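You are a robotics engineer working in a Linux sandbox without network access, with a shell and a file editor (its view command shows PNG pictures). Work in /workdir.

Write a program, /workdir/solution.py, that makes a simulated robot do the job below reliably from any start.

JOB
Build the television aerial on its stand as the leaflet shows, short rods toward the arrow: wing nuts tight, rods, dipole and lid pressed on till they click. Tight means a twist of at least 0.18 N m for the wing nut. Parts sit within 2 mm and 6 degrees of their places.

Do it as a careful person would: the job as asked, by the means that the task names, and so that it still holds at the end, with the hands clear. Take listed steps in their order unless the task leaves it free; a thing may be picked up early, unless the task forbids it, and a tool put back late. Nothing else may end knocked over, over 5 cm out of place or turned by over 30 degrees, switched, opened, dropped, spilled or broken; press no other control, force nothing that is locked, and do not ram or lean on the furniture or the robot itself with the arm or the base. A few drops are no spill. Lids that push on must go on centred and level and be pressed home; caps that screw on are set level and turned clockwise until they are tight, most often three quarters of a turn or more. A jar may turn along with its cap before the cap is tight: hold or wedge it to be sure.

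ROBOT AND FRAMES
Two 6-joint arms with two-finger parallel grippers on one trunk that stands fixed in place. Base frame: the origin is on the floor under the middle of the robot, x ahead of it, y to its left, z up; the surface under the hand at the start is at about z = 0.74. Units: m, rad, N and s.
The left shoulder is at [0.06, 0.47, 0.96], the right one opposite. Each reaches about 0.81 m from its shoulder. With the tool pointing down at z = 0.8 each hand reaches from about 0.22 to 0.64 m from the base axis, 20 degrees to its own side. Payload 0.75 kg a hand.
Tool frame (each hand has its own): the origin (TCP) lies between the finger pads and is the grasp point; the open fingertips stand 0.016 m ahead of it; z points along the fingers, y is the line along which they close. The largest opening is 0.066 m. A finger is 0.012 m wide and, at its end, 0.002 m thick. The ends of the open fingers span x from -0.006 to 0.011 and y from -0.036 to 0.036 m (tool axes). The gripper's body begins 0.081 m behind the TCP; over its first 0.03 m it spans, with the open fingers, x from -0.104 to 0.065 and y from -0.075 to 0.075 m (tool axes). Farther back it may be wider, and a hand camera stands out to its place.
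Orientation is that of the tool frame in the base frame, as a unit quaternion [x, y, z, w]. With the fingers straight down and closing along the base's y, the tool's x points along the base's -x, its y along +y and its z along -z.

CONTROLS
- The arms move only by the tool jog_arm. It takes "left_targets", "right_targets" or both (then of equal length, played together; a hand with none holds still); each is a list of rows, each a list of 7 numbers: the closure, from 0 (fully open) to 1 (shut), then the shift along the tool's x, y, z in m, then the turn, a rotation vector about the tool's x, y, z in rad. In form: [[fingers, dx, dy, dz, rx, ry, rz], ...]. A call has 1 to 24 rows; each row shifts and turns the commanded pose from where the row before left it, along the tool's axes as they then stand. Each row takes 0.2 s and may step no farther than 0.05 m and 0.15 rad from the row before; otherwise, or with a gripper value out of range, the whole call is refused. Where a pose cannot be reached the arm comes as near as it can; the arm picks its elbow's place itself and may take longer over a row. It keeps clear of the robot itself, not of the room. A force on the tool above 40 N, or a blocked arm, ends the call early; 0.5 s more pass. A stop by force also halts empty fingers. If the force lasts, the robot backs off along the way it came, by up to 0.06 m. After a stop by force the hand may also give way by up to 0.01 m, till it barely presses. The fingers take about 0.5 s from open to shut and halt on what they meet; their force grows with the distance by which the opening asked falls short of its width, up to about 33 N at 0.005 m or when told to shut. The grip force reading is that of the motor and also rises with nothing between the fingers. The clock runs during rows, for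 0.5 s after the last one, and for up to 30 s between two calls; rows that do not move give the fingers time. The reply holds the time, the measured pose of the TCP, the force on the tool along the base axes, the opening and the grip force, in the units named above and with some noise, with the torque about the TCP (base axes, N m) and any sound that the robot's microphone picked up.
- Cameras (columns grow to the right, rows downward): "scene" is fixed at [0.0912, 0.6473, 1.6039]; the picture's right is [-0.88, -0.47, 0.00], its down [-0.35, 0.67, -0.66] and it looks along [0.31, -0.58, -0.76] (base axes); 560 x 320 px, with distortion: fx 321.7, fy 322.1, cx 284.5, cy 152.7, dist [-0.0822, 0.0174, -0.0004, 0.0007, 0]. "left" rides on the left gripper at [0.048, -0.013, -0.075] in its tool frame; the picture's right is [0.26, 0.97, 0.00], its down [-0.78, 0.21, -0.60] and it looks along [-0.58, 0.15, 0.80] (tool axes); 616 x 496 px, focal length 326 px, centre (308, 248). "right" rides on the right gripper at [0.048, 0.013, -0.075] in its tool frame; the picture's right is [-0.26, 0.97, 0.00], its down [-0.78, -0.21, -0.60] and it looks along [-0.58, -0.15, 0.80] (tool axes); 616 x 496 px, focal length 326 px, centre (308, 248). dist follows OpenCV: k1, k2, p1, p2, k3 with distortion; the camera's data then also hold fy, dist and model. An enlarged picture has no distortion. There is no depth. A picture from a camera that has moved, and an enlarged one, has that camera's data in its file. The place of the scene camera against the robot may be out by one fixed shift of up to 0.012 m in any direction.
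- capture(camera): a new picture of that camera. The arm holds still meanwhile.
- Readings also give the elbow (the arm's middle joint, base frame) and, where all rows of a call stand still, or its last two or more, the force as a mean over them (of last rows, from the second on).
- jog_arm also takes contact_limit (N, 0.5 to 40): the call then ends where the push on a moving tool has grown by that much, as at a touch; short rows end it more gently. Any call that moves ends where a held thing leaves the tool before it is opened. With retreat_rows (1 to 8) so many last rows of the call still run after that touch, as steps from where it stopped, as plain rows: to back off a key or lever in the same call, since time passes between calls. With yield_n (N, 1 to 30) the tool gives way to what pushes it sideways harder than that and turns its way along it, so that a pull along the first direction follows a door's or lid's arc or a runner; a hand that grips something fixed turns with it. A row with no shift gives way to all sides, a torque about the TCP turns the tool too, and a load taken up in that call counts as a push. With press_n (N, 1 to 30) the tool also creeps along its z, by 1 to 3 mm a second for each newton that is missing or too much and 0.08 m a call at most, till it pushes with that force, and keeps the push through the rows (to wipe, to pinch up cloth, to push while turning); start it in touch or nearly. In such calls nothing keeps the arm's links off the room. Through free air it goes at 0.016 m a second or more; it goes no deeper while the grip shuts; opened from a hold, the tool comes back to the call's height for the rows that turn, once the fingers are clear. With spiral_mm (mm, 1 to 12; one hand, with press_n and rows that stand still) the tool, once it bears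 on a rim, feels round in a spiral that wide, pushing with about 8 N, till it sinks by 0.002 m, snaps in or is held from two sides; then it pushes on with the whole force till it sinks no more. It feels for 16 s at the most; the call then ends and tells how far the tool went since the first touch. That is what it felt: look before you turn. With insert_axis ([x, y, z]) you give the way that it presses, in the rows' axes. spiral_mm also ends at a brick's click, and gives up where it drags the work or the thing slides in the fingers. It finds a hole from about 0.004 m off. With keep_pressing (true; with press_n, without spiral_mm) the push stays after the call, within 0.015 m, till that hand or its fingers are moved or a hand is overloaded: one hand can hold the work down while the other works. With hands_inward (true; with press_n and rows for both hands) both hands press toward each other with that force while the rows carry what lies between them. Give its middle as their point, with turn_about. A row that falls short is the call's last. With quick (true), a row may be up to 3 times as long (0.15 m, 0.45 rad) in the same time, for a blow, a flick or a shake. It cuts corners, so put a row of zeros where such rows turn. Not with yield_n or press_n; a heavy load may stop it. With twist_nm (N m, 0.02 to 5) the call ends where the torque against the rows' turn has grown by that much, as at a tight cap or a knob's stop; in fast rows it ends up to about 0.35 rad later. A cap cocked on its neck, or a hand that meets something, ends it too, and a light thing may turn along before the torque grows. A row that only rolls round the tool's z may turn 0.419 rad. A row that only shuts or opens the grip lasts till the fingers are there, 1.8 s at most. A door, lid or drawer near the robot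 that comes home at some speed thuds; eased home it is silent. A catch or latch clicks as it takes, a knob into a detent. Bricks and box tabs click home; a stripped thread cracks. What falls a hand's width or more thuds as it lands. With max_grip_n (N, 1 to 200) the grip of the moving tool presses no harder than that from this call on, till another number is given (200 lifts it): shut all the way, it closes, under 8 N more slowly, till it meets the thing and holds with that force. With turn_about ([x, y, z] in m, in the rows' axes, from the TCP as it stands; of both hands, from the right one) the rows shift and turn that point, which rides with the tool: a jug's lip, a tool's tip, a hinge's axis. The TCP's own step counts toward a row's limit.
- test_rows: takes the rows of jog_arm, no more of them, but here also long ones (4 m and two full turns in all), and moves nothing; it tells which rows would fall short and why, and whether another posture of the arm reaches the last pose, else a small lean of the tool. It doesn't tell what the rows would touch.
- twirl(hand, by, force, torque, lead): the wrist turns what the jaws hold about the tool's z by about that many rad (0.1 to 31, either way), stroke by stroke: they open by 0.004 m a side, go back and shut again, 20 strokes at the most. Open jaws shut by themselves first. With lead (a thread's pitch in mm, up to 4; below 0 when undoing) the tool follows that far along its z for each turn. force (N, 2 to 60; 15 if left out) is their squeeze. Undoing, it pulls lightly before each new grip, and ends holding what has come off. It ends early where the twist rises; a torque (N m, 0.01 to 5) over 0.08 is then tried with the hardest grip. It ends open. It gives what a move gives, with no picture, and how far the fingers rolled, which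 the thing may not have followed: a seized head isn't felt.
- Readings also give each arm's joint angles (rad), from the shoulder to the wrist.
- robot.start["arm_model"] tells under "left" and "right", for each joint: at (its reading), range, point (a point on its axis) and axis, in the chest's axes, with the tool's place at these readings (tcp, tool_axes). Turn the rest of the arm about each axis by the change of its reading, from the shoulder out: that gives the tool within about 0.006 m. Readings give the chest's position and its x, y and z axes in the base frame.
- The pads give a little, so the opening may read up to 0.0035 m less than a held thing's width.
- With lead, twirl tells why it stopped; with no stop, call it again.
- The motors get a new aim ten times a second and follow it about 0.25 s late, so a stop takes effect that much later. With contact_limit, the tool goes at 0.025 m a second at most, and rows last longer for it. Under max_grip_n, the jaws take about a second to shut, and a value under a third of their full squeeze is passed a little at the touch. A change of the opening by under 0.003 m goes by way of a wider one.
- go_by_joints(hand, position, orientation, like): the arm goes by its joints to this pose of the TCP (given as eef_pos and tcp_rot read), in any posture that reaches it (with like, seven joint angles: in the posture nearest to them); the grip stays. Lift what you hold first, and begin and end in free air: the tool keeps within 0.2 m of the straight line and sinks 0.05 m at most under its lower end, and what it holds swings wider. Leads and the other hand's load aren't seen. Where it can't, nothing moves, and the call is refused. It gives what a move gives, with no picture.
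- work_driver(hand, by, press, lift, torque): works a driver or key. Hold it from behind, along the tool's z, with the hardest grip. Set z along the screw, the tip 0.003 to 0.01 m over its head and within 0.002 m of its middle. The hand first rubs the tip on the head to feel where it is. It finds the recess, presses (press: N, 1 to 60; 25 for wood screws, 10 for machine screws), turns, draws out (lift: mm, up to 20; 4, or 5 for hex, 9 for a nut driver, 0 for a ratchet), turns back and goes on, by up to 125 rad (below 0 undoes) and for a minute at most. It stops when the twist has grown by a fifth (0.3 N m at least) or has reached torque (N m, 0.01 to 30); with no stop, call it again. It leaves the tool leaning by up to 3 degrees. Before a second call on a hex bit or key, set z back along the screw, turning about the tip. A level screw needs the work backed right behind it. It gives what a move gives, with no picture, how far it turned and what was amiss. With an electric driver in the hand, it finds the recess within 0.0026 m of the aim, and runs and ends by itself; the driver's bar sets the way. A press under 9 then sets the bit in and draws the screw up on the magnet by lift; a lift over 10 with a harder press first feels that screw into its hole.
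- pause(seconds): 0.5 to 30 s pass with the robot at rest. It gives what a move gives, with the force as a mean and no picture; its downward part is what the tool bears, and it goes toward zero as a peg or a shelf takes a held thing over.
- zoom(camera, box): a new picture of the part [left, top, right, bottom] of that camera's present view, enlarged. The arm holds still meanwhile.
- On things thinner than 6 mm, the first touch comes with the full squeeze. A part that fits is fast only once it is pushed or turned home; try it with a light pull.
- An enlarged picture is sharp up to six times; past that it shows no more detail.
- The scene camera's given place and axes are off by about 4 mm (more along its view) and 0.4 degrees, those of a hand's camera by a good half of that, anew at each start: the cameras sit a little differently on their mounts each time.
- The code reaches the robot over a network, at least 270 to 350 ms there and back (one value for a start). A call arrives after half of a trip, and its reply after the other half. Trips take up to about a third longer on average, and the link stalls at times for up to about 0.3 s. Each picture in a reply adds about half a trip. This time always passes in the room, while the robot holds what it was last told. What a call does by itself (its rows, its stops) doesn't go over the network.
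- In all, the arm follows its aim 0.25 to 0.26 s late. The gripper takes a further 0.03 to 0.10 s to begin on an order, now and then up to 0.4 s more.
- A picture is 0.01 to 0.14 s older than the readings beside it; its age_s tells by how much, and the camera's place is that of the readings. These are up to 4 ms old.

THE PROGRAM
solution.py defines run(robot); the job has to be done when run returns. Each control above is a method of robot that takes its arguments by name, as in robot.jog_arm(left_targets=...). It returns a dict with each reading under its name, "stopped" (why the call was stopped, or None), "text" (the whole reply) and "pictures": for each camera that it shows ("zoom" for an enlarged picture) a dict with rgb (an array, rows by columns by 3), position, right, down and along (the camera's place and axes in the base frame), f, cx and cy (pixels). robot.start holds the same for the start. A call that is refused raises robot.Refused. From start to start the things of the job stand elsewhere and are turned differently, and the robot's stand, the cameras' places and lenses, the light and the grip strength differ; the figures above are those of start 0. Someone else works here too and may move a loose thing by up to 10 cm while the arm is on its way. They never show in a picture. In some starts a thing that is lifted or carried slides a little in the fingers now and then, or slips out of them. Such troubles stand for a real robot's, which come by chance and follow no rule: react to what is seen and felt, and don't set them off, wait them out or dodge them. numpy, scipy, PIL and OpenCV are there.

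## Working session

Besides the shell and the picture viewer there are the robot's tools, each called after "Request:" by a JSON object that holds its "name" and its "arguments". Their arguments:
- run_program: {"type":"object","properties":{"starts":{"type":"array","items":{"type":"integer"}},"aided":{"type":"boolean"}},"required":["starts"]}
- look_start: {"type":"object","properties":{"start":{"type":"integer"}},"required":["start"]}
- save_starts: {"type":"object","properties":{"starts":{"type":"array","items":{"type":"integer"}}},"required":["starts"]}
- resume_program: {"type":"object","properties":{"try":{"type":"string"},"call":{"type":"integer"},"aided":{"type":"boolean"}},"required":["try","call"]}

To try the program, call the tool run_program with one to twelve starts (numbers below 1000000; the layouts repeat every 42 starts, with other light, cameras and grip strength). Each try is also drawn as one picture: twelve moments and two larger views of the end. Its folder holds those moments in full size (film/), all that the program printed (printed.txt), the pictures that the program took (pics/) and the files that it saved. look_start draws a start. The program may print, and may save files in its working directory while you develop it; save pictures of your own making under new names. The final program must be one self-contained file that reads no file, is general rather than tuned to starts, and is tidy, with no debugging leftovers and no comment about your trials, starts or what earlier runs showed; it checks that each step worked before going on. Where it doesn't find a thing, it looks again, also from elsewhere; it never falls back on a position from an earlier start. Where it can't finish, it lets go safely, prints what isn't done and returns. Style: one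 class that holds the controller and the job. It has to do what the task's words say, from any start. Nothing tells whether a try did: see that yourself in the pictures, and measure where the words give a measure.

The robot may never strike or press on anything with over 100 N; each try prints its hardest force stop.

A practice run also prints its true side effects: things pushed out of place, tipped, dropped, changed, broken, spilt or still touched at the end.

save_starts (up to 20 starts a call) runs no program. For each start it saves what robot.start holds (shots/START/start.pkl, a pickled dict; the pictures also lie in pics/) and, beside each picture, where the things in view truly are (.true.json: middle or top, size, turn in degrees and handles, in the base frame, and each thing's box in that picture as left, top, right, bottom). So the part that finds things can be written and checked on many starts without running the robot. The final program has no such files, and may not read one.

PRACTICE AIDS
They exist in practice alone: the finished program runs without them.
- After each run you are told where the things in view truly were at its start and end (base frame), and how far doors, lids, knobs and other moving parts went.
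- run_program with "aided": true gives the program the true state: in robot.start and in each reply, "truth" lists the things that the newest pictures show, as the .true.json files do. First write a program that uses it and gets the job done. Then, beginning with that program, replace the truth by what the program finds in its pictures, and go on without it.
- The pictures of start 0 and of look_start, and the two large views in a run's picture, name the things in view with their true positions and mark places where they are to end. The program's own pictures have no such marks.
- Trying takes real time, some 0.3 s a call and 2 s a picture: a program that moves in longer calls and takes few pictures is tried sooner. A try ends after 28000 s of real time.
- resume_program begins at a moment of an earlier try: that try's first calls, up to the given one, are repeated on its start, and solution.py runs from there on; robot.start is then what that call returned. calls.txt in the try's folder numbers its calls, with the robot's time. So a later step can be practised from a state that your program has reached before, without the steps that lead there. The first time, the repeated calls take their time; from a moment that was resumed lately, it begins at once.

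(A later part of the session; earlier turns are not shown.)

```bash
cd /workdir; cat src/b_prim.py; cat src/c_parts.py
```

```text
# ---------------------------------------------------------------- shapes (drawn in mm, kept in m)
AXES = {'z': np.eye(3), 'y': np.eye(3)[:, [0, 2, 1]], 'x': np.eye(3)[:, [1, 2, 0]]}


def edge(a, b, n1, n2, r=0.0, w=1.0):
    return np.concatenate([np.multiply(a, 1e-3), np.multiply(b, 1e-3), n1, n2, [r * 1e-3, w]])


def prism(poly, lo, hi, axis='z', r=0.0, w=1.0):
    """A convex outline drawn out along an axis, with its edges rounded by r."""
    M, P = AXES[axis], np.array(poly, float)
    D = np.roll(P, -1, 0) - P
    N = np.c_[D[:, 1], -D[:, 0]] / np.linalg.norm(D, axis=1)[:, None]
    N *= np.sign(N[0] @ (P[0] - P.mean(0)))
    B = np.roll(N, 1, 0)
    Q = P - r * (N + B) / (1 + (N * B).sum(1))[:, None]
    at, ez, edges = (lambda p, z: M @ [p[0], p[1], z]), M[:, 2], []
    for i in range(len(P)):
        j, n = (i + 1) % len(P), at(N[i], 0)
        edges += [edge(at(Q[i], lo + r), at(Q[j], lo + r), n, -ez, r, w), edge(at(Q[i], hi - r), at(Q[j], hi - r), n, ez, r, w),
                  edge(at(Q[i], lo + r), at(Q[i], hi - r), n, at(B[i], 0), r, w)]
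    planes = [np.append(at(n, 0), n @ p * 1e-3) for n, p in zip(N, P)] + [np.append(ez, hi * 1e-3), np.append(-ez, -lo * 1e-3)]
    corners = np.array([at(p, z) for p in P for z in (lo, hi)]) * 1e-3
    return [Rec(edges=edges if w else [], planes=np.array(planes), corners=corners, slack=0.45e-3 * r + 1e-4)]


def box(x0, x1, y0, y1, z0, z1, r=0.0, w=1.0):
    return prism([(x0, y0), (x1, y0), (x1, y1), (x0, y1)], z0, z1, 'z', r, w)


def loft(low, high, w=1.0):
    """The solid between two level rectangles, each given as x0, x1, y0, y1, z."""
    A, B = [np.array([[x0, y0, z], [x1, y0, z], [x1, y1, z], [x0, y1, z]], float) for x0, x1, y0, y1, z in (low, high)]
    middle = (A.mean(0) + B.mean(0)) / 2
    outward = lambda n, p: unit(n) * np.sign(n @ (p - middle))
    N = [outward(np.cross(A[(i + 1) % 4] - A[i], B[i] - A[i]), A[i]) for i in range(4)]
    ez, edges = outward(np.array([0, 0, 1.0]), B[0]), []
    for i in range(4):
        j = (i + 1) % 4
        edges += [edge(A[i], A[j], N[i], -ez, 0, w), edge(B[i], B[j], N[i], ez, 0, w), edge(A[i], B[i], N[i], N[i - 1], 0, w)]
    planes = [np.append(n, n @ p * 1e-3) for n, p in zip(N + [ez, -ez], list(A) + [B[0], A[0]])]
    return [Rec(edges=edges if w else [], planes=np.array(planes), corners=np.vstack([A, B]) * 1e-3, slack=1e-4)]


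def spokes(axis, n):
    u = unit(np.cross(axis, [0.8, 0.6, 0] if abs(axis[2]) > 0.5 else [0, 0, 1]))
    a = np.arange(n + 1) * 2 * np.pi / n
    return np.outer(np.cos(a), u) + np.outer(np.sin(a), np.cross(axis, u))


def ring(centre, radius, axis=(0, 0, 1), w=1.0, rim=False):
    """A circle on a face, or (rim) the end of a cylinder."""
    axis = np.array(axis, float)
    S = spokes(axis, 16)
    edges = [edge(centre + 1.013 * radius * a, centre + 1.013 * radius * b, axis, unit(a + b) if rim else axis, 0, w) for a, b in zip(S, S[1:])]
    return [Rec(edges=edges, planes=None)]


def tube(a, b, radius, w=1.0, ends=(1, 1)):
    a, b = np.array(a, float), np.array(b, float)
    d, zero = unit(b - a), np.zeros(3)
    S = spokes(d, 8)[:8]
    planes = [np.append(s, (s @ a + radius) * 1e-3) for s in S] + [np.append(d, d @ b * 1e-3), np.append(-d, -d @ a * 1e-3)]
    out = [Rec(edges=[edge(a, b, zero, zero, radius, w), edge(b, a, zero, zero, radius, w)], planes=np.array(planes),
               corners=np.vstack([a + radius * S, b + radius * S]) * 1e-3, slack=0.1e-3 * radius + 1e-4)]
    for p, n, weight in ((a, -d, ends[0]), (b, d, ends[1])):
        if weight:
            out += ring(p, radius, n, w * weight, True)
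    return out


def outline(points, normal=(0, 0, 1), w=1.0):
    return [Rec(edges=[edge(a, b, normal, normal, 0, w) for a, b in zip(points, points[1:] + points[:1])], planes=None)]


def assemble(pieces):
    solids = [p for p in pieces if p.planes is not None]
    planes = np.zeros((len(solids), max([len(p.planes) for p in solids] + [1]), 4))
    planes[..., 3] = 1.0
    for row, p in zip(planes, solids):
        row[:len(p.planes)] = p.planes - [0, 0, 0, p.slack]
    return Rec(edges=np.array([e for p in pieces for e in p.edges]).reshape(-1, 14), planes=planes, solids=solids,
               corners=np.vstack([p.corners for p in solids]))


def legs(length, height):
    """The two legs of a clip, which straddle the boom."""
    return [p for s in (-1, 1) for p in prism([(s * 11.1, 0), (s * 9.7, 0), (s * 7.9, 1.6), (s * 7.9, height), (s * 11.1, height)],
                                              -length, length, 'x', w=0.6)]


def stud(x, foot, top):
    return tube((x, 0, foot), (x, 0, top - 1), 2.8, ends=(0.5, 0)) + ring((x, 0, top), 2.0, rim=True)


def rod_shape(half):
    return (box(-7, 7, -11.1, 11.1, 9.1, 23, 1.3, w=2) + legs(7, 9.1)
            + tube((0, 11.1, 16), (0, half, 16), 4.85) + tube((0, -11.1, 16), (0, -half, 16), 4.85))


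def stand_shape():
    arrow = [(89.6, -9.2), (124.6, -9.2), (124.6, -22.4), (155, 0), (124.6, 22.4), (124.6, 9.2), (89.6, 9.2)]
    return (box(-170, 170, -42.5, 42.5, 0, 8.5, 2) + tube((-10.1, 0, 8.5), (-10.1, 0, 79.8), 12.4, ends=(0.5, 0))
            + box(-50.2, 30, -13.3, 13.3, 79.8, 85.8, 1.8) + stud(-35.1, 85.8, 112) + stud(14.9, 85.8, 112)
            + outline([(x, y, 8.6) for x, y in arrow]))


def boom_shape():
    holes = [ring((x, 0, 15), 3.35 if abs(x) == 25 else 2.37, w=3) for x in (-125, -68, -25, 25, 70, 125, 180, 235, 290)]
    return box(-279.5, 305.5, -7.5, 7.5, 0, 15) + stud(-265, 15, 28) + sum(holes, [])


def clamp_shape():
    return (box(-38, 38, -11, 11, 9, 12) + box(-38, 38, -11, -7.9, 0, 9) + box(-38, 38, 7.9, 11, 0, 9)
            + ring((25, 0, 12), 3.5) + ring((-25, 0, 12), 3.5))


def nut_shape():
    wing = [(5.3, 0), (12.25, 4.5), (16, 12.2), (14.5, 19), (9.35, 19), (5.3, 9.5)]
    return (tube((0, 0, 0), (0, 0, 9), 7.26) + ring((0, 0, 9), 3.3) + ring((0, 0, 0), 3.3, (0, 0, -1))
            + [p for s in (-1, 1) for p in prism([(s * x, z) for x, z in wing], -1.5, 1.5, 'y')])


def bracket_shape():
    pieces = box(-24.6, 25.4, -7.4, 7.4, 9.5, 13) + ring((-44.5, 0, 13), 3.5, w=2)
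    for x0, x1 in ((-55.5, -24.6), (25.4, 43.3)):
        pieces += box(x0, x1, -11, 11, 9.5, 13) + box(x0, x1, -11, -8.1, 0, 9.5) + box(x0, x1, 8.1, 11, 0, 9.5)
    for x, top in STEPS:
        pieces += box(x - 12, x + 12, -7.4, 7.4, top - 12, top) + ring((x, 0, top), 2.4, w=2)
        if top > 25:
            pieces += box(x - 12, x - 7, -7, 7, 13, top - 12)
    return pieces


def dipole_shape():
    pieces = (box(-22.3, 22.3, -27, 27, 14.8, 22, 2.7) + box(-18.5, 18.5, -23.5, 23.5, 22, 28) + legs(20, 14.8)
              + outline([(14.5, 19.5, 28), (-14.5, 19.5, 28), (-14.5, -19.5, 28), (14.5, -19.5, 28)]))
    for s in (-1, 1):
        bow = [(16.45 * np.cos(a), s * (108 + 16.45 * np.sin(a)), 17.25) for a in np.linspace(0, np.pi, 5)]
        path = [(16.45, s * 27, 17.25)] + bow + [(-16.45, s * 27, 17.25)]
        for a, b in zip(path, path[1:]):
            pieces += tube(a, b, 2.85, ends=(0, 0))
    return pieces


def balun_shape():
    return box(-14, 14, -19, 19, 0, 1.3) + box(-8, 8, -10.6, 10.6, -2, 20, 3.4) + ring((0, 14.2, 1.5), 3) + ring((0, -14.2, 1.5), 3)


def finger_shape(s, apart=0.0):
    """A finger in the tool's frame, on side s and that many mm from the middle."""
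    tip, root, knuckle, carrier = [(x0, x1, s * (apart + y0), s * (apart + y1), z) for x0, x1, y0, y1, z in (
        (-1.5, 8.6, 0.2, 1.7, 15.7), (-17.5, 17.5, 4.5, 22.2, -30), (-27, 29, 3, 25, -42), (-33, 29, 4, 25, -62))]
    return loft(tip, root) + loft(root, knuckle, w=0) + loft(knuckle, carrier, w=0)


STEPS = ((-4.5, 25), (19.5, 59), (43.4, 93))
ROD_LENGTHS = {'reflector': 139, 'red': 84, 'yellow': 74, 'green': 64}
SHAPES = {kind: assemble(pieces) for kind, pieces in {
    'stand': stand_shape(), 'boom': boom_shape(), 'clamp': clamp_shape(), 'nut': nut_shape(), 'bracket': bracket_shape(),
    'dipole': dipole_shape(), 'balun': balun_shape(), 'lid': box(-22, 22, -27, 27, 0, 24, 1),
    **{kind: rod_shape(half) for kind, half in ROD_LENGTHS.items()}}.items()}
FINGERS = {s: assemble(finger_shape(s)) for s in (-1, 1)}
TABLE, MAT, MAT_SIZE = 0.740, 0.747, np.array([0.38, 0.88])
SINGLE = ('stand', 'boom', 'clamp', 'bracket', 'dipole', 'balun', 'lid')
```

```bash
cd /workdir; cat src/d_vision.py; cat src/e_plan.py
```

```text
# ---------------------------------------------------------------- pictures (poses are in the camera's frame)
def make_view(picture):
    return Rec(rgb=picture['rgb'], f=picture['f'], c=np.array([picture['cx'], picture['cy']]) - 0.5,
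               size=np.array(picture['rgb'].shape[1::-1]), slopes={}, maps={})


def project(view, p):
    return view.c + view.f * p[..., :2] / np.maximum(p[..., 2:], 1e-3)


def slopes(view, blur):
    if blur not in view.slopes:
        image = cv2.GaussianBlur((view.rgb.astype(np.float32) / 255) ** 0.7 * 255, (0, 0), blur)
        view.slopes[blur] = [cv2.Sobel(image, cv2.CV_32F, *d, scale=(blur + 0.5) / 8) for d in ((1, 0), (0, 1))]
    return view.slopes[blur]


def hidden(eye, points, shape):
    """Which points the shape hides from the eye, all in the shape's frame."""
    n, d = shape.planes[..., :3], shape.planes[..., 3]
    room = (d - n @ eye)[..., None].astype(np.float32)
    rate = n.astype(np.float32) @ (points - eye).T.astype(np.float32)
    t = room / np.where(np.abs(rate) < 1e-9, 1e-9, rate)
    enter = np.where(rate < -1e-9, t, 0).max(1)
    leave = np.where(rate >= -1e-9, t, 1).min(1)
    return (enter < np.minimum(leave, 1)).any(0)


def edge_points(E, part, eye):
    """Points at the given parts of the edges E: place, direction, whether it faces the eye, whether it is on the outline."""
    t = E[:, 3:6] - E[:, :3]
    p = E[:, :3] + part[:, None] * t
    t /= np.linalg.norm(t, axis=1)[:, None]
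    v = eye - p
    v /= np.linalg.norm(v, axis=1)[:, None]
    f1, f2, mid = (E[:, 6:9] * v).sum(1), (E[:, 9:12] * v).sum(1), E[:, 6:9] + E[:, 9:12]
    smooth = ~E[:, 6:9].any(1)
    rim = smooth | (f1 * f2 < 0)
    side = np.cross(t, v)
    side *= np.where((side * mid).sum(1) < 0, -1, 1)[:, None]
    out = np.where(rim[:, None], side, mid)
    out /= np.linalg.norm(out, axis=1)[:, None] + 1e-12
    return p + E[:, 12:13] * out, t, smooth | (np.maximum(f1, f2) > 0.06), rim


def samples(view, shape, C, blockers=(), count=300):
    """About count points on those edges of a shape that the view can show."""
    eye, E = inv(C)[:3, 3], shape.edges
    a, b = move(C, E[:, :3]), move(C, E[:, 3:6])
    along = a + np.linspace(0, 1, 25)[:, None, None] * (b - a)
    uv = project(view, along)
    inside = (along[..., 2] > 0.02) & (np.abs(uv - view.size / 2) < view.size / 2 + 20).all(2)
    seen = (np.linalg.norm(np.diff(uv, axis=0), axis=2).clip(0, 200) * (inside[1:] | inside[:-1])).T
    run = np.cumsum((seen * np.maximum(E[:, 13:], 1)).ravel())
    marks = np.arange(0.5, run[-1], max(run[-1] / (2.2 * count), 1.5))
    k = np.searchsorted(run, marks)
    before = np.r_[0, run][k]
    index, part = k // 24, (k % 24 + (marks - before) / (run[k] - before)) / 24
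    p, t, keep, rim = edge_points(E[index], part, eye)
    q = move(C, p)
    keep &= (q[:, 2] > 0.02) & (np.abs(project(view, q) - view.size / 2) < view.size / 2 - 3).all(1)
    keep[keep] = ~hidden(eye, p[keep], shape)
    free = keep.sum()
    for other, U in blockers:
        D = inv(U) @ C
        keep[keep] = ~hidden(move(D, eye), move(D, p[keep]), other)
    sharp = rim | (E[index, 6:9] == E[index, 9:12]).all(1)
    weight = np.minimum(E[index, 13], 1) * np.where(sharp, 1.0, np.where(E[index, 12] > 0, 0.25, 0.6))
    return Rec(p=p[keep], t=t[keep], w=weight[keep], share=keep.sum() / max(free, 1))


def image_edges(view, C, s):
    """Pixel places and normals of sampled edges, and how a nudge of the shape moves them along the normals."""
    q, t = move(C, s.p), s.t @ C[:3, :3].T
    d = t[:, :2] - q[:, :2] * (t[:, 2:] / q[:, 2:])
    n = np.c_[-d[:, 1], d[:, 0]] / (np.linalg.norm(d, axis=1)[:, None] + 1e-12)
    g = (np.c_[n, -(n * q[:, :2]).sum(1) / q[:, 2]] * (view.f / q[:, 2:])) @ C[:3, :3]
    return project(view, q), n, np.c_[g, np.cross(s.p, g)]


def crossings(view, uv, n, reach, blur):
    """The strongest picture edges across each point: distance along the normal, and strength from 0 to 1."""
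    step = max(0.7 * blur, 0.6)
    k = np.arange(-np.ceil(reach / step) - 1, np.ceil(reach / step) + 2) * step
    x, y = [(uv[:, i:i + 1] + n[:, i:i + 1] * k).astype(np.float32) for i in (0, 1)]
    gx, gy = [cv2.remap(g, x, y, cv2.INTER_LINEAR, borderValue=0) for g in slopes(view, blur)]
    nx, ny = n[:, 0, None, None], n[:, 1, None, None]
    across, along = np.linalg.norm(gx * nx + gy * ny, axis=2), np.linalg.norm(gy * nx - gx * ny, axis=2)
    left, mid, right = across[:, :-2], across[:, 1:-1], across[:, 2:]
    clean = np.maximum(mid - 1.5 * along[:, 1:-1] - 1.5, 0) * ((mid >= left) & (mid > right))
    place = k[1:-1] + step * 0.5 * (left - right) / np.minimum(left - 2 * mid + right, -1e-6)
    top = np.argsort(-clean, axis=1)[:, :4]
    clean = np.take_along_axis(clean, top, 1)
    return np.take_along_axis(place, top, 1).clip(-2 * reach, 2 * reach), clean / (clean + 7.0)


def fit(view, shape, C, prior, cover, reach, blockers=()):
    """Refines the pose C on the picture's edges, given a prior pose and its covariance."""
    info = np.linalg.inv(cover)
    for width in [w for w in (reach, reach / 2) if w > 3.5] + [3.0]:
        s = samples(view, shape, C, blockers)
        if len(s.p) < 12:
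            return None
        uv, n, J = image_edges(view, C, s)
        D, strength = crossings(view, uv, n, width + 1, 0.8 if width < 6 else 1.5 if width < 16 else 3.0)
        W = s.w * min(1.0, 60 / s.w.sum())
        floor = np.hypot(0.5, 1.2e-4 * np.linalg.norm(J[:, :3], axis=1))
        x, away = np.zeros(6), offset(prior, C)
        for sigma in np.geomspace(width / 2, width / 5, 7):
            sigma = np.maximum(sigma, floor)
            like = strength * np.exp(-0.5 * ((D - (J @ x)[:, None]) / sigma[:, None]) ** 2)
            share = like / (like.sum(1, keepdims=True) + 0.15) * (W / sigma ** 2)[:, None]
            H = J.T @ (share.sum(1)[:, None] * J)
            x = np.linalg.solve(H + info, J.T @ (share * D).sum(1) - info @ away)
        C = nudge(C, x)
    away = offset(prior, C)
    return Rec(C=C, H=H, away=away, score=float(like.max(1) @ W / W.sum()), odd=float(away @ info @ away), share=s.share)


def direction_maps(view, shrink):
    """Edge strength in eight directions on a coarser grid."""
    if shrink not in view.maps:
        gx, gy = slopes(view, 0.8 if shrink < 3 else 1.5)
        xx, xy, yy = (gx * gx).sum(2), (gx * gy).sum(2), (gy * gy).sum(2)
        size = np.maximum(np.sqrt(np.hypot(xx - yy, 2 * xy)) - 2.0, 0)
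        size /= size + 8.0
        angle, maps = 0.5 * np.arctan2(2 * xy, xx - yy), []
        for k in range(8):
            m = np.maximum(np.cos(2 * (angle - np.float32(k * np.pi / 8))), 0)
            m = cv2.dilate(size * m * m * m, np.ones((shrink, shrink), np.uint8))
            m = cv2.resize(m, None, fx=1 / shrink, fy=1 / shrink, interpolation=cv2.INTER_AREA)
            maps.append(m - 0.6 * cv2.blur(m, (9, 9)))
        view.maps[shrink] = np.array(maps)
    return view.maps[shrink]


def slide(view, shape, C, cells, shrink, blockers=()):
    """How well the shape's edges match at each shift in the picture, on a grid of shrink pixels."""
    s = samples(view, shape, C, blockers, 110)
    total = np.zeros((2 * cells + 1,) * 2, np.float32)
    if len(s.p) < 6:
        return total
    maps = direction_maps(view, shrink)
    uv, n, _ = image_edges(view, C, s)
    places = np.rint((uv + 0.5) / shrink - 0.5).astype(int)
    turns = np.rint(np.arctan2(n[:, 1], n[:, 0]) * 8 / np.pi).astype(int) % 8
    for (x, y), k, w in zip(places.tolist(), turns.tolist(), s.w.tolist()):
        patch = maps[k, max(y - cells, 0):y + cells + 1, max(x - cells, 0):x + cells + 1]
        top, left = max(cells - y, 0), max(cells - x, 0)
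        total[top:top + patch.shape[0], left:left + patch.shape[1]] += w * patch
    return total / s.w.sum()


def peaks(score, count):
    y, x = np.nonzero((score >= cv2.dilate(score, np.ones((3, 3), np.uint8))) & (score > 0))
    return [(float(score[y[i], x[i]]), np.array([x[i], y[i]])) for i in np.argsort(-score[y, x])[:count]]


def search(view, shape, prior, cover, blockers=(), tries=4):
    """The best fit of a shape anywhere within the covariance of its prior pose, or None."""
    s = samples(view, shape, prior, blockers, 110)
    if len(s.p) < 10:
        return None
    J = image_edges(view, prior, s)[2]
    doubt = np.sqrt(np.percentile(((J @ cover) * J).sum(1), 90))
    starts = [prior]
    if doubt > 2.5:
        middle = s.p.mean(0)
        x, y, z = move(prior, middle)
        G = view.f / z * np.array([[1, 0, -x / z], [0, 1, -y / z]]) @ prior[:3, :3] @ adjoint(shift(*middle))[:3]
        shifts = G @ cover @ G.T + np.eye(2)
        gain = cover @ G.T @ np.linalg.inv(shifts)
        root = np.linalg.cholesky(cover - gain @ G @ cover + 1e-14 * np.eye(6))
        _, sizes, ways = np.linalg.svd(J @ root / np.sqrt(len(J)), full_matrices=False)
        shrink = 2 if doubt < 6 and sizes[1] < 1.5 else 3 if sizes[1] < 2.5 else 5
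        cells = int(np.clip(3.2 * np.sqrt(np.linalg.eigvalsh(shifts)[1]) / shrink, 2, 50))
        grid = np.stack(np.meshgrid(*[np.arange(-cells, cells + 1.0) * shrink] * 2), -1)
        likely = np.exp(-0.02 * ((grid @ np.linalg.inv(shifts)) * grid).sum(2))
        steps, found = min(int(3.5 * sizes[0] / shrink), 9), []
        for amount in np.linspace(-2.5, 2.5, 2 * steps + 1) if steps else [0.0]:
            bend = amount * root @ ways[0]
            score = slide(view, shape, nudge(prior, bend), cells, shrink, blockers) * likely * np.exp(-0.02 * amount ** 2)
            found += [(value, bend + gain @ grid[v, u]) for value, (u, v) in peaks(score.astype(np.float32), 3)]
        starts += [nudge(prior, x) for _, x in sorted(found, key=lambda item: -item[0])[:tries]]
    fits = [fit(view, shape, C, prior, cover, float(np.clip(2.5 * doubt, 4, 9)), blockers) for C in starts]
    return max(filter(None, fits), key=lambda f: f.score - 0.003 * f.odd, default=None)


# ---------------------------------------------------------------- room for the hand
BODY = assemble(box(-16, 26, -77, 77, -96, -70) + box(24, 68, -26, 26, -92, -66) + box(-35, 32, -30, 30, -215, -60)
                + box(-114, -33, -24, 24, -143, -98))
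PLATE = np.array([(x, y, 0.835) for x in (0.08, 0.13, 0.175) for y in np.arange(-0.7, 0.7, 0.01)])


def surface_points(shape):
    """Points along the edges and across the faces of a shape's solids."""
    points = []
    for solid in shape.solids:
        on = np.abs(solid.corners @ solid.planes[:, :3].T - solid.planes[:, 3]) < 1e-6
        for (a, faces_a), (b, faces_b) in itertools.combinations(zip(solid.corners, on), 2):
            if (faces_a & faces_b).any():
                points.append(np.linspace(a, b, int(norm(a - b) / 0.004) + 2))
    points = np.vstack(points)
    return points[np.unique(np.round(points / 0.002), axis=0, return_index=True)[1]]


CLOUDS = {kind: surface_points(shape) for kind, shape in SHAPES.items()}


def distance(shape, points, far=0.03):
    """About how far the nearest of the points is from a shape, in its frame; far at the most."""
    low, high = shape.corners.min(0) - far, shape.corners.max(0) + far
    points = points[((points > low) & (points < high)).all(1)]
    return float((shape.planes[..., :3] @ points.T - shape.planes[..., 3:]).max(1).min(initial=far))


def lowest(shape, T):
    return float((shape.corners @ T[2, :3]).min() + T[2, 3])


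def fingertips_low(T, width):
    return min(lowest(FINGERS[s], T @ shift(y=s * width / 2)) for s in (-1, 1))


def hand_room(T, width, points):
    """The room that the hand has to spare among the points; the body needs more of it than the fingers."""
    p = move(inv(T), points)
    body = min(distance(BODY, p), lowest(BODY, T) - MAT)
    p[:, 1] = np.abs(p[:, 1]) - width / 2
    return min(distance(FINGERS[1], p) - 0.001, (body - 0.005) / 2)


def arm_room(hand, q, points):
    wrist, elbow = links(hand, q)[0][[4, 2], :3, 3]
    p = points[points[:, 2] > min(wrist[2], elbow[2]) - 0.07] - elbow
    along = wrist - elbow
    aside = p - np.outer(np.clip(p @ along / (along @ along), 0, 1), along)
    return float(np.linalg.norm(aside, axis=1).min(initial=1)) - 0.04


def lean(T):
    """How far the fingers are from pointing down."""
    return np.pi - tilt(T)


def strain(q, T):
    """How poor a posture is for fine work: a stretched arm, a leaning hand, joints near their ends."""
    if q is None or q[2] < 0.56 or lean(T) > 53 * DEG:
        return np.inf
    ends = np.maximum(0.3 - np.minimum(q - LOWEST, HIGHEST - q), 0)
    return (max(1.1 - q[2], 0) / 0.3) ** 2 + (lean(T) / (35 * DEG)) ** 2 + 10 * float(ends @ ends) + 0.1 * q[3] ** 2


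# ---------------------------------------------------------------- how the parts can be held, and where they go
def grips(point, width, yaw=0, fits=True, cost=0.0, pitches=range(-48, 49, 8), rolls=(0,)):
    """Ways to pinch a point of a part (mm and degrees). With those that fit, it can be mounted."""
    axes = [tool_axes((yaw + flip) * DEG, pitch * DEG, roll * DEG) for flip in (0, 180) for pitch in pitches for roll in rolls]
    return [Rec(G=frame(R, np.array(point) * MM - R @ PAD), width=width * MM, fits=fits, cost=cost) for R in axes]


ALL_ROUND = range(-180, 180, 15)
ROD_GRIPS = grips((0, 0, 18.5), 14, 90) + [grip for y in (-24, 24) for grip in (
    grips((0, y, 16), 9.7, 90, cost=2.0, pitches=range(-32, 33, 16), rolls=(-15, 0, 15))
    + grips((0, y, 16), 9.7, 90, False, 0.5, pitches=(-24, 0, 24), rolls=[r for r in ALL_ROUND if abs(r) > 15]))]
GRIPS = {
    'boom': grips((8, 0, 8.5), 15),
    'clamp': grips((0, 0, 7.5), 22) + grips((-22, 0, 7.5), 22, fits=False, cost=0.5) + grips((22, 0, 7.5), 22, fits=False, cost=0.5),
    'nut': grips((0, 0, 5), 14.5) + grips((0, 0, 12), 32, 90, False, 0.5, ALL_ROUND),
    'bracket': grips((-4.5, 0, 21), 14.8) + grips((19.5, 0, 53), 14.8, cost=0.7),
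    'dipole': grips((0, 0, 20), 44.6, 90) + grips((0, 0, 20), 54, cost=0.5),
    'balun': grips((0, 0, 15), 16, 90) + grips((0, 0, 15), 21.2),
    'lid': grips((0, 0, 14), 44, 90) + grips((0, 0, 14), 54, cost=0.5),
    **dict.fromkeys(ROD_LENGTHS, ROD_GRIPS)}
SMALL = ('clamp', 'nut', 'balun', 'lid')


def step(kind, on, x, z, first, turns=2):
    """A part's seat (mm) on another, how far above it they first meet, and in how many ways it can be turned there."""
    seats = [frame(rz(2 * np.pi * k / turns), (x * MM, 0, z * MM)) for k in range(turns)]
    return Rec(kind=kind, on=on, seats=seats, first=first * MM)


LEAFLET = [
    step('boom', 'stand', -10.1, 85.8, 26.2, 1), step('clamp', 'boom', 0, 6, 11.2),
    step('nut', 'boom', -25, 23.6, 2.6, 18), step('nut', 'boom', 25, 23.6, 2.6, 18),
    step('bracket', 'boom', -220.5, 5.5, 13, 1), step('nut', 'boom', -265, 25.4, 2.6, 18),
    step('dipole', 'boom', -125, 0.2, 14.8), step('balun', 'dipole', 0, 22, 8), step('lid', 'dipole', 0, 22, 6),
    *[step('reflector', 'bracket', x, top - 9.1, 9.1) for x, top in STEPS],
    *[step(kind, 'boom', x, 5.9, 9.1) for kind, places in (('red', (-68, 70)), ('yellow', (125, 180)), ('green', (235, 290))) for x in places]]
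```

```bash
cd /workdir; cat src/f_core.py
```

```text
# ---------------------------------------------------------------- the controller and the job
JOINT_ERRORS = np.array([[0.010, 0.012, 0.015, 0.020, 0.025, 0.025], [0, 0.0015, 0.003, 0.02, 0.02, 0], [0.004] * 6, [0.004] * 6])
WOBBLE = spread(0.6, 0.6, 0.6, 0.18, 0.18, 0.12)
FIT_NOISE = spread(0.12, 0.12, 0.12, 0.1, 0.1, 0.1)
SAG = np.array([0, 0.025, 0.004, 0, 0.002, 0])
PLAY = np.array([0.0024, 0.019, 0.006, 0.0015, 0.003, 0.0024])
STIFFNESS = np.array([300.0, 530, 300, 100, 130, 30])


class Setback(Exception):
    pass


class AerialBuilder:
    def __init__(self, robot):
        self.robot, self.reply = robot, robot.start
        self.q = {hand: read_joints(robot.start, hand) for hand in HANDS}
        self.aim = {hand: self.q[hand].copy() for hand in HANDS}
        self.play = {hand: np.zeros(6) for hand in HANDS}
        self.closure = dict.fromkeys(HANDS, 0.0)
        self.lens = {hand: inv(read_pose(robot.start, hand)) @ camera_pose(robot.start['pictures'][hand]) for hand in HANDS}
        self.nodes, self.P = {}, np.zeros((0, 0))
        for hand in HANDS:
            self.add(hand + ' base', None, frame(None, SHOULDER[hand]), spread(3, 3, 3, 0.35, 0.35, 0.2))
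            self.add(hand + ' arm', hand + ' base', None, JOINT_ERRORS.ravel() + 1e-9, hand=hand, errors=np.zeros((4, 6)))
            self.add(hand + ' wrist', hand + ' arm', np.eye(4), spread(2.5, 2.5, 2.5, 0.6, 0.6, 1))
            self.add(hand, hand + ' wrist', np.eye(4), WOBBLE)
            self.add(hand + ' camera', hand, self.lens[hand], spread(1.7, 1.7, 3.2, 0.25, 0.25, 0.25))
            self.find_fingers(hand, make_view(robot.start['pictures'][hand]))

    # ---- the filter: a tree of frames with one covariance
    def add(self, name, parent, T, deviations, **more):
        """Enters a frame, or starts it anew, at T in its parent."""
        size, count = len(self.P), len(deviations)
        at = self.nodes[name].at if name in self.nodes else slice(size, size + count)
        if at.stop > size:
            self.P = np.pad(self.P, (0, count))
        self.P[at], self.P[:, at] = 0, 0
        self.P[at, at] = np.diag(np.square(deviations))
        kept = vars(self.nodes[name]) if name in self.nodes else {'kind': None}
        self.nodes[name] = Rec(**{**kept, 'parent': parent, 'T': T, 'at': at, **more})

    def joint_errors(self, hand, q):
        terms = np.array([np.ones(6), gravity_load(hand, q), np.sin(q), np.cos(q)])
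        return (terms * self.nodes[hand + ' arm'].errors).sum(0), terms

    def chain(self, name):
        """A frame's pose in the base frame, and how each entry of the state nudges it."""
        if name is None:
            return np.eye(4), np.zeros((6, len(self.P)))
        node = self.nodes[name]
        T, J = self.chain(node.parent)
        step, own = node.T, np.eye(6)
        if step is None:
            errors, terms = self.joint_errors(node.hand, self.q[node.hand])
            q = self.q[node.hand] + errors
            step = shift(*-SHOULDER[node.hand]) @ forward(node.hand, q)
            own = np.tile(jacobian(node.hand, q), 4) * terms.ravel()
        J = adjoint(step) @ J
        J[:, node.at] += own
        return T @ step, J

    def pose(self, name):
        node = self.nodes[name]
        if node.T is None:
            return self.chain(name)[0]
        return node.T if node.parent is None else self.pose(node.parent) @ node.T

    def relative(self, name, base):
        (T, J), (B, K) = self.chain(name), self.chain(base)
        D = inv(B) @ T
        return D, J - adjoint(D) @ K

    def doubt(self, name, base=None):
        J = self.relative(name, base)[1]
        return np.sqrt(np.diag(J @ self.P @ J.T))

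    def update(self, J, H, pull):
        """Takes in a measurement of the nudge J, given by its information H and information vector."""
        gain = self.P @ J.T @ np.linalg.inv(np.eye(len(H)) + H @ J @ self.P @ J.T)
        change = gain @ pull
        self.P -= gain @ H @ J @ self.P
        self.P = (self.P + self.P.T) / 2
        for node in self.nodes.values():
            if node.T is None:
                node.errors = node.errors + change[node.at].reshape(4, 6)
            else:
                node.T = nudge(node.T, change[node.at])

    def absorb(self, J, cover, found):
        damp = np.linalg.inv(np.eye(6) + found.H @ np.diag(FIT_NOISE ** 2))
        self.update(J, damp @ found.H, damp @ (found.H + np.linalg.inv(cover)) @ found.away)

    def tie(self, name, base, T, deviations):
        """Takes in that a frame lies at T in another, within deviations along T's axes."""
        D, J = self.relative(name, base)
        H = np.diag(1 / np.square(deviations))
        self.update(J, H, H @ offset(D, T))

    def loosen(self, name, deviations):
        at = self.nodes[name].at
        self.P[at, at] += np.diag(np.square(deviations))

    def attach(self, name, parent):
        node = self.nodes[name]
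        node.T, J = self.relative(name, parent)
        node.parent = parent
        self.P[node.at] = J @ self.P
        self.P[:, node.at] = self.P @ J.T

    def note_joints(self, hand, q):
        """Follows the arm to q; what the model of its errors leaves over fades along the way."""
        node, kept = self.nodes[hand], np.exp(-norm(q - self.q[hand]) / 0.8 - 0.01)
        self.q[hand], node.T = q, nudge(np.eye(4), kept * offset(np.eye(4), node.T))
        self.P[node.at] *= kept
        self.P[:, node.at] *= kept
        self.loosen(hand, WOBBLE * np.sqrt(1 - kept ** 2))

    def joints_for(self, hand, T, margin=0.0):
        """The joint readings at which the tool truly is at T, or None."""
        tool = self.nodes[hand + ' wrist'].T @ self.nodes[hand].T
        q = inverse(hand, shift(*SHOULDER[hand]) @ inv(self.nodes[hand + ' base'].T) @ T @ inv(tool), margin)
        return None if q is None else q - self.joint_errors(hand, q - self.nodes[hand + ' arm'].errors[0])[0]

    # ---- looking
    def width(self, hand):
        return float(self.reply[hand + '_gripper_width'])

    def find_fingers(self, hand, view):
        """Measures the camera's place on the hand by the edges of the fingers."""
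        both = assemble([p for s in (-1, 1) for p in finger_shape(s, 500 * self.width(hand))])
        C, J = self.relative(hand, hand + ' camera')
        cover = J @ self.P @ J.T
        found = search(view, both, C, cover)
        if found and found.score > 0.2:
            self.absorb(J, cover, found)

    def picture(self, hand, point=None, half=None):
        """A new view of the hand's camera; with a point (base frame), enlarged to half that far around it."""
        if point is None:
            picture = self.robot.capture(camera=hand)['pictures'][hand]
        else:
            whole = make_view(self.robot.start['pictures'][hand])
            p = move(inv(self.pose(hand + ' camera')), point)
            reach = np.clip(whole.f * half / p[2] / whole.size[1], 1 / 11, 0.5) * whole.size
            middle = np.clip(project(whole, p), reach, whole.size - reach)
            picture = self.robot.zoom(camera=hand, box=[int(v) for v in (*(middle - reach), *(middle + reach))])['pictures']['zoom']
        self.note_joints(hand, joints_at(hand, self.q[hand], camera_pose(picture) @ inv(self.lens[hand])))
        view = make_view(picture)
        view.hand = hand
        return view

    def blockers(self, view, name):
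        """What may stand between the camera and a part."""
        eye = inv(self.pose(view.hand + ' camera'))
        out = [(FINGERS[s], eye @ self.pose(view.hand) @ shift(y=s * self.width(view.hand) / 2)) for s in (-1, 1)]
        for other, node in self.nodes.items():
            if node.kind and other != name:
                out.append((SHAPES[node.kind], eye @ self.pose(other)))
        if name is None:
            return out
        own = project(view, move(eye @ self.pose(name), SHAPES[self.nodes[name].kind].corners))
        low, high = np.maximum(own.min(0) - 30, 0), np.minimum(own.max(0) + 30, view.size)
        spans = [project(view, move(C, shape.corners)) for shape, C in out]
        return [b for b, uv in zip(out, spans) if (uv.max(0) > low).all() and (uv.min(0) < high).all()]

    def locate(self, view, name, least=0.25):
        """Fits a part in a view and takes the fit in if it is good. Returns the fit or None."""
        C, J = self.relative(name, view.hand + ' camera')
        cover = J @ self.P @ J.T + np.diag(FIT_NOISE ** 2)
        found = search(view, SHAPES[self.nodes[name].kind], C, cover, self.blockers(view, name))
        good = found is not None and found.score >= least and found.odd < 45
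        if good:
            self.absorb(J, cover, found)
        self.trace_fit(view, name, found, good)  # dev
        return found if good else None

    # ---- moving
    def call(self, control, **arguments):
        self.reply = getattr(self.robot, control)(**arguments)
        for hand in HANDS:
            q = read_joints(self.reply, hand)
            if norm(q - self.q[hand]) > 0.003:
                self.note_joints(hand, q)
            if self.reply['stopped'] and 'now the measured one' in self.reply['stopped'] and hand + '_targets' in arguments:
                self.aim[hand] = q
        return self.reply

    def command(self, hand, aim):
        """Notes a new aim of the motors, and how far it takes up the play that friction leaves each joint."""
        self.play[hand] = np.clip(self.play[hand] + aim - self.aim[hand], -PLAY, PLAY)
        self.aim[hand] = np.array(aim)

    def swing(self, hand, q):
        """Goes by the joints to q, through free air."""
        self.command(hand, q - SAG + np.clip(q - self.q[hand], -PLAY, PLAY))
        T = forward(hand, self.aim[hand])
        self.call('go_by_joints', hand=hand, position=T[:3, 3].tolist(), like=np.insert(self.aim[hand], 2, 0).tolist(),
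                  orientation=Rotation.from_matrix(T[:3, :3]).as_quat().tolist())

    def rows(self, hand, aims, closure=None):
        """Rows for jog_arm that take the commanded joints through the given ones."""
        if closure is not None:
            self.closure[hand] = float(np.clip(closure, 0, 1))
        rows, T = [], forward(hand, self.aim[hand])
        for q in aims:
            step = offset(T, forward(hand, q)).round(4)
            rows.append([self.closure[hand], *step.tolist()])
            T = nudge(T, step)
            self.command(hand, joints_at(hand, np.array(q), T))
        return {hand + '_targets': rows}

    def aims_along(self, hand, path):
        """What to command so that the joints follow a path in spite of their friction."""
        aims, aim, play, last = [], self.aim[hand], self.play[hand], self.q[hand]
        for q in path:
            take_up = (np.sign(q - last) * PLAY - play) * np.minimum(np.abs(q - last) / 0.0015, 1)
            if abs(take_up[1]) > 0.012:
                aims.append(aim + 0.8 * take_up)
            aim, play, last = aim + take_up + q - last, play + take_up, q
            aims.append(aim)
        return aims

    def line(self, hand, goal, pace):
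        """Joint readings along the straight line from the tool's true pose to the goal.

        The shoulder has the most friction: where it would hardly turn, the other joints stand in for it."""
        start = self.pose(hand)
        way = offset(start, goal)
        count = int(np.ceil(max(norm(way[:3]) / pace, norm(way[3:]) / 0.08, 1e-6)))
        path = [self.joints_for(hand, nudge(start, way * (k + 1) / count)) for k in range(count)]
        if any(q is None for q in path):
            raise Setback('out of reach')
        turns = np.array(path)[:, 1] - self.q[hand][1]
        if np.abs(turns).max() < 0.014:
            J = np.diag([1, 1, 1, 0.01, 0.01, 0.01]) @ adjoint(shift(*PAD)) @ jacobian(hand, path[-1])
            instead = np.insert(np.linalg.lstsq(np.delete(J, 1, 1), J[:, 1], rcond=None)[0], 1, -1)
            path = [q + instead * amount for q, amount in zip(path, turns)]
        return path

    def follow(self, hand, path, closure=None, **options):
        """Takes the joints along a path; False if the move was stopped."""
        aims = self.aims_along(hand, path)
        for k in range(0, len(aims), 24):
            if self.call('jog_arm', **self.rows(hand, aims[k:k + 24], closure), **options)['stopped']:
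                return False
        return True

    def glide(self, hand, goal, pace=0.012, closure=None, **options):
        """Moves the tool straight to its goal, pace metres a row."""
        return self.follow(hand, self.line(hand, goal, pace), closure, **options)

    def set_fingers(self, hand, width, **options):
        self.call('jog_arm', **self.rows(hand, [self.aim[hand]], 1 - width / OPENING), **options)
```

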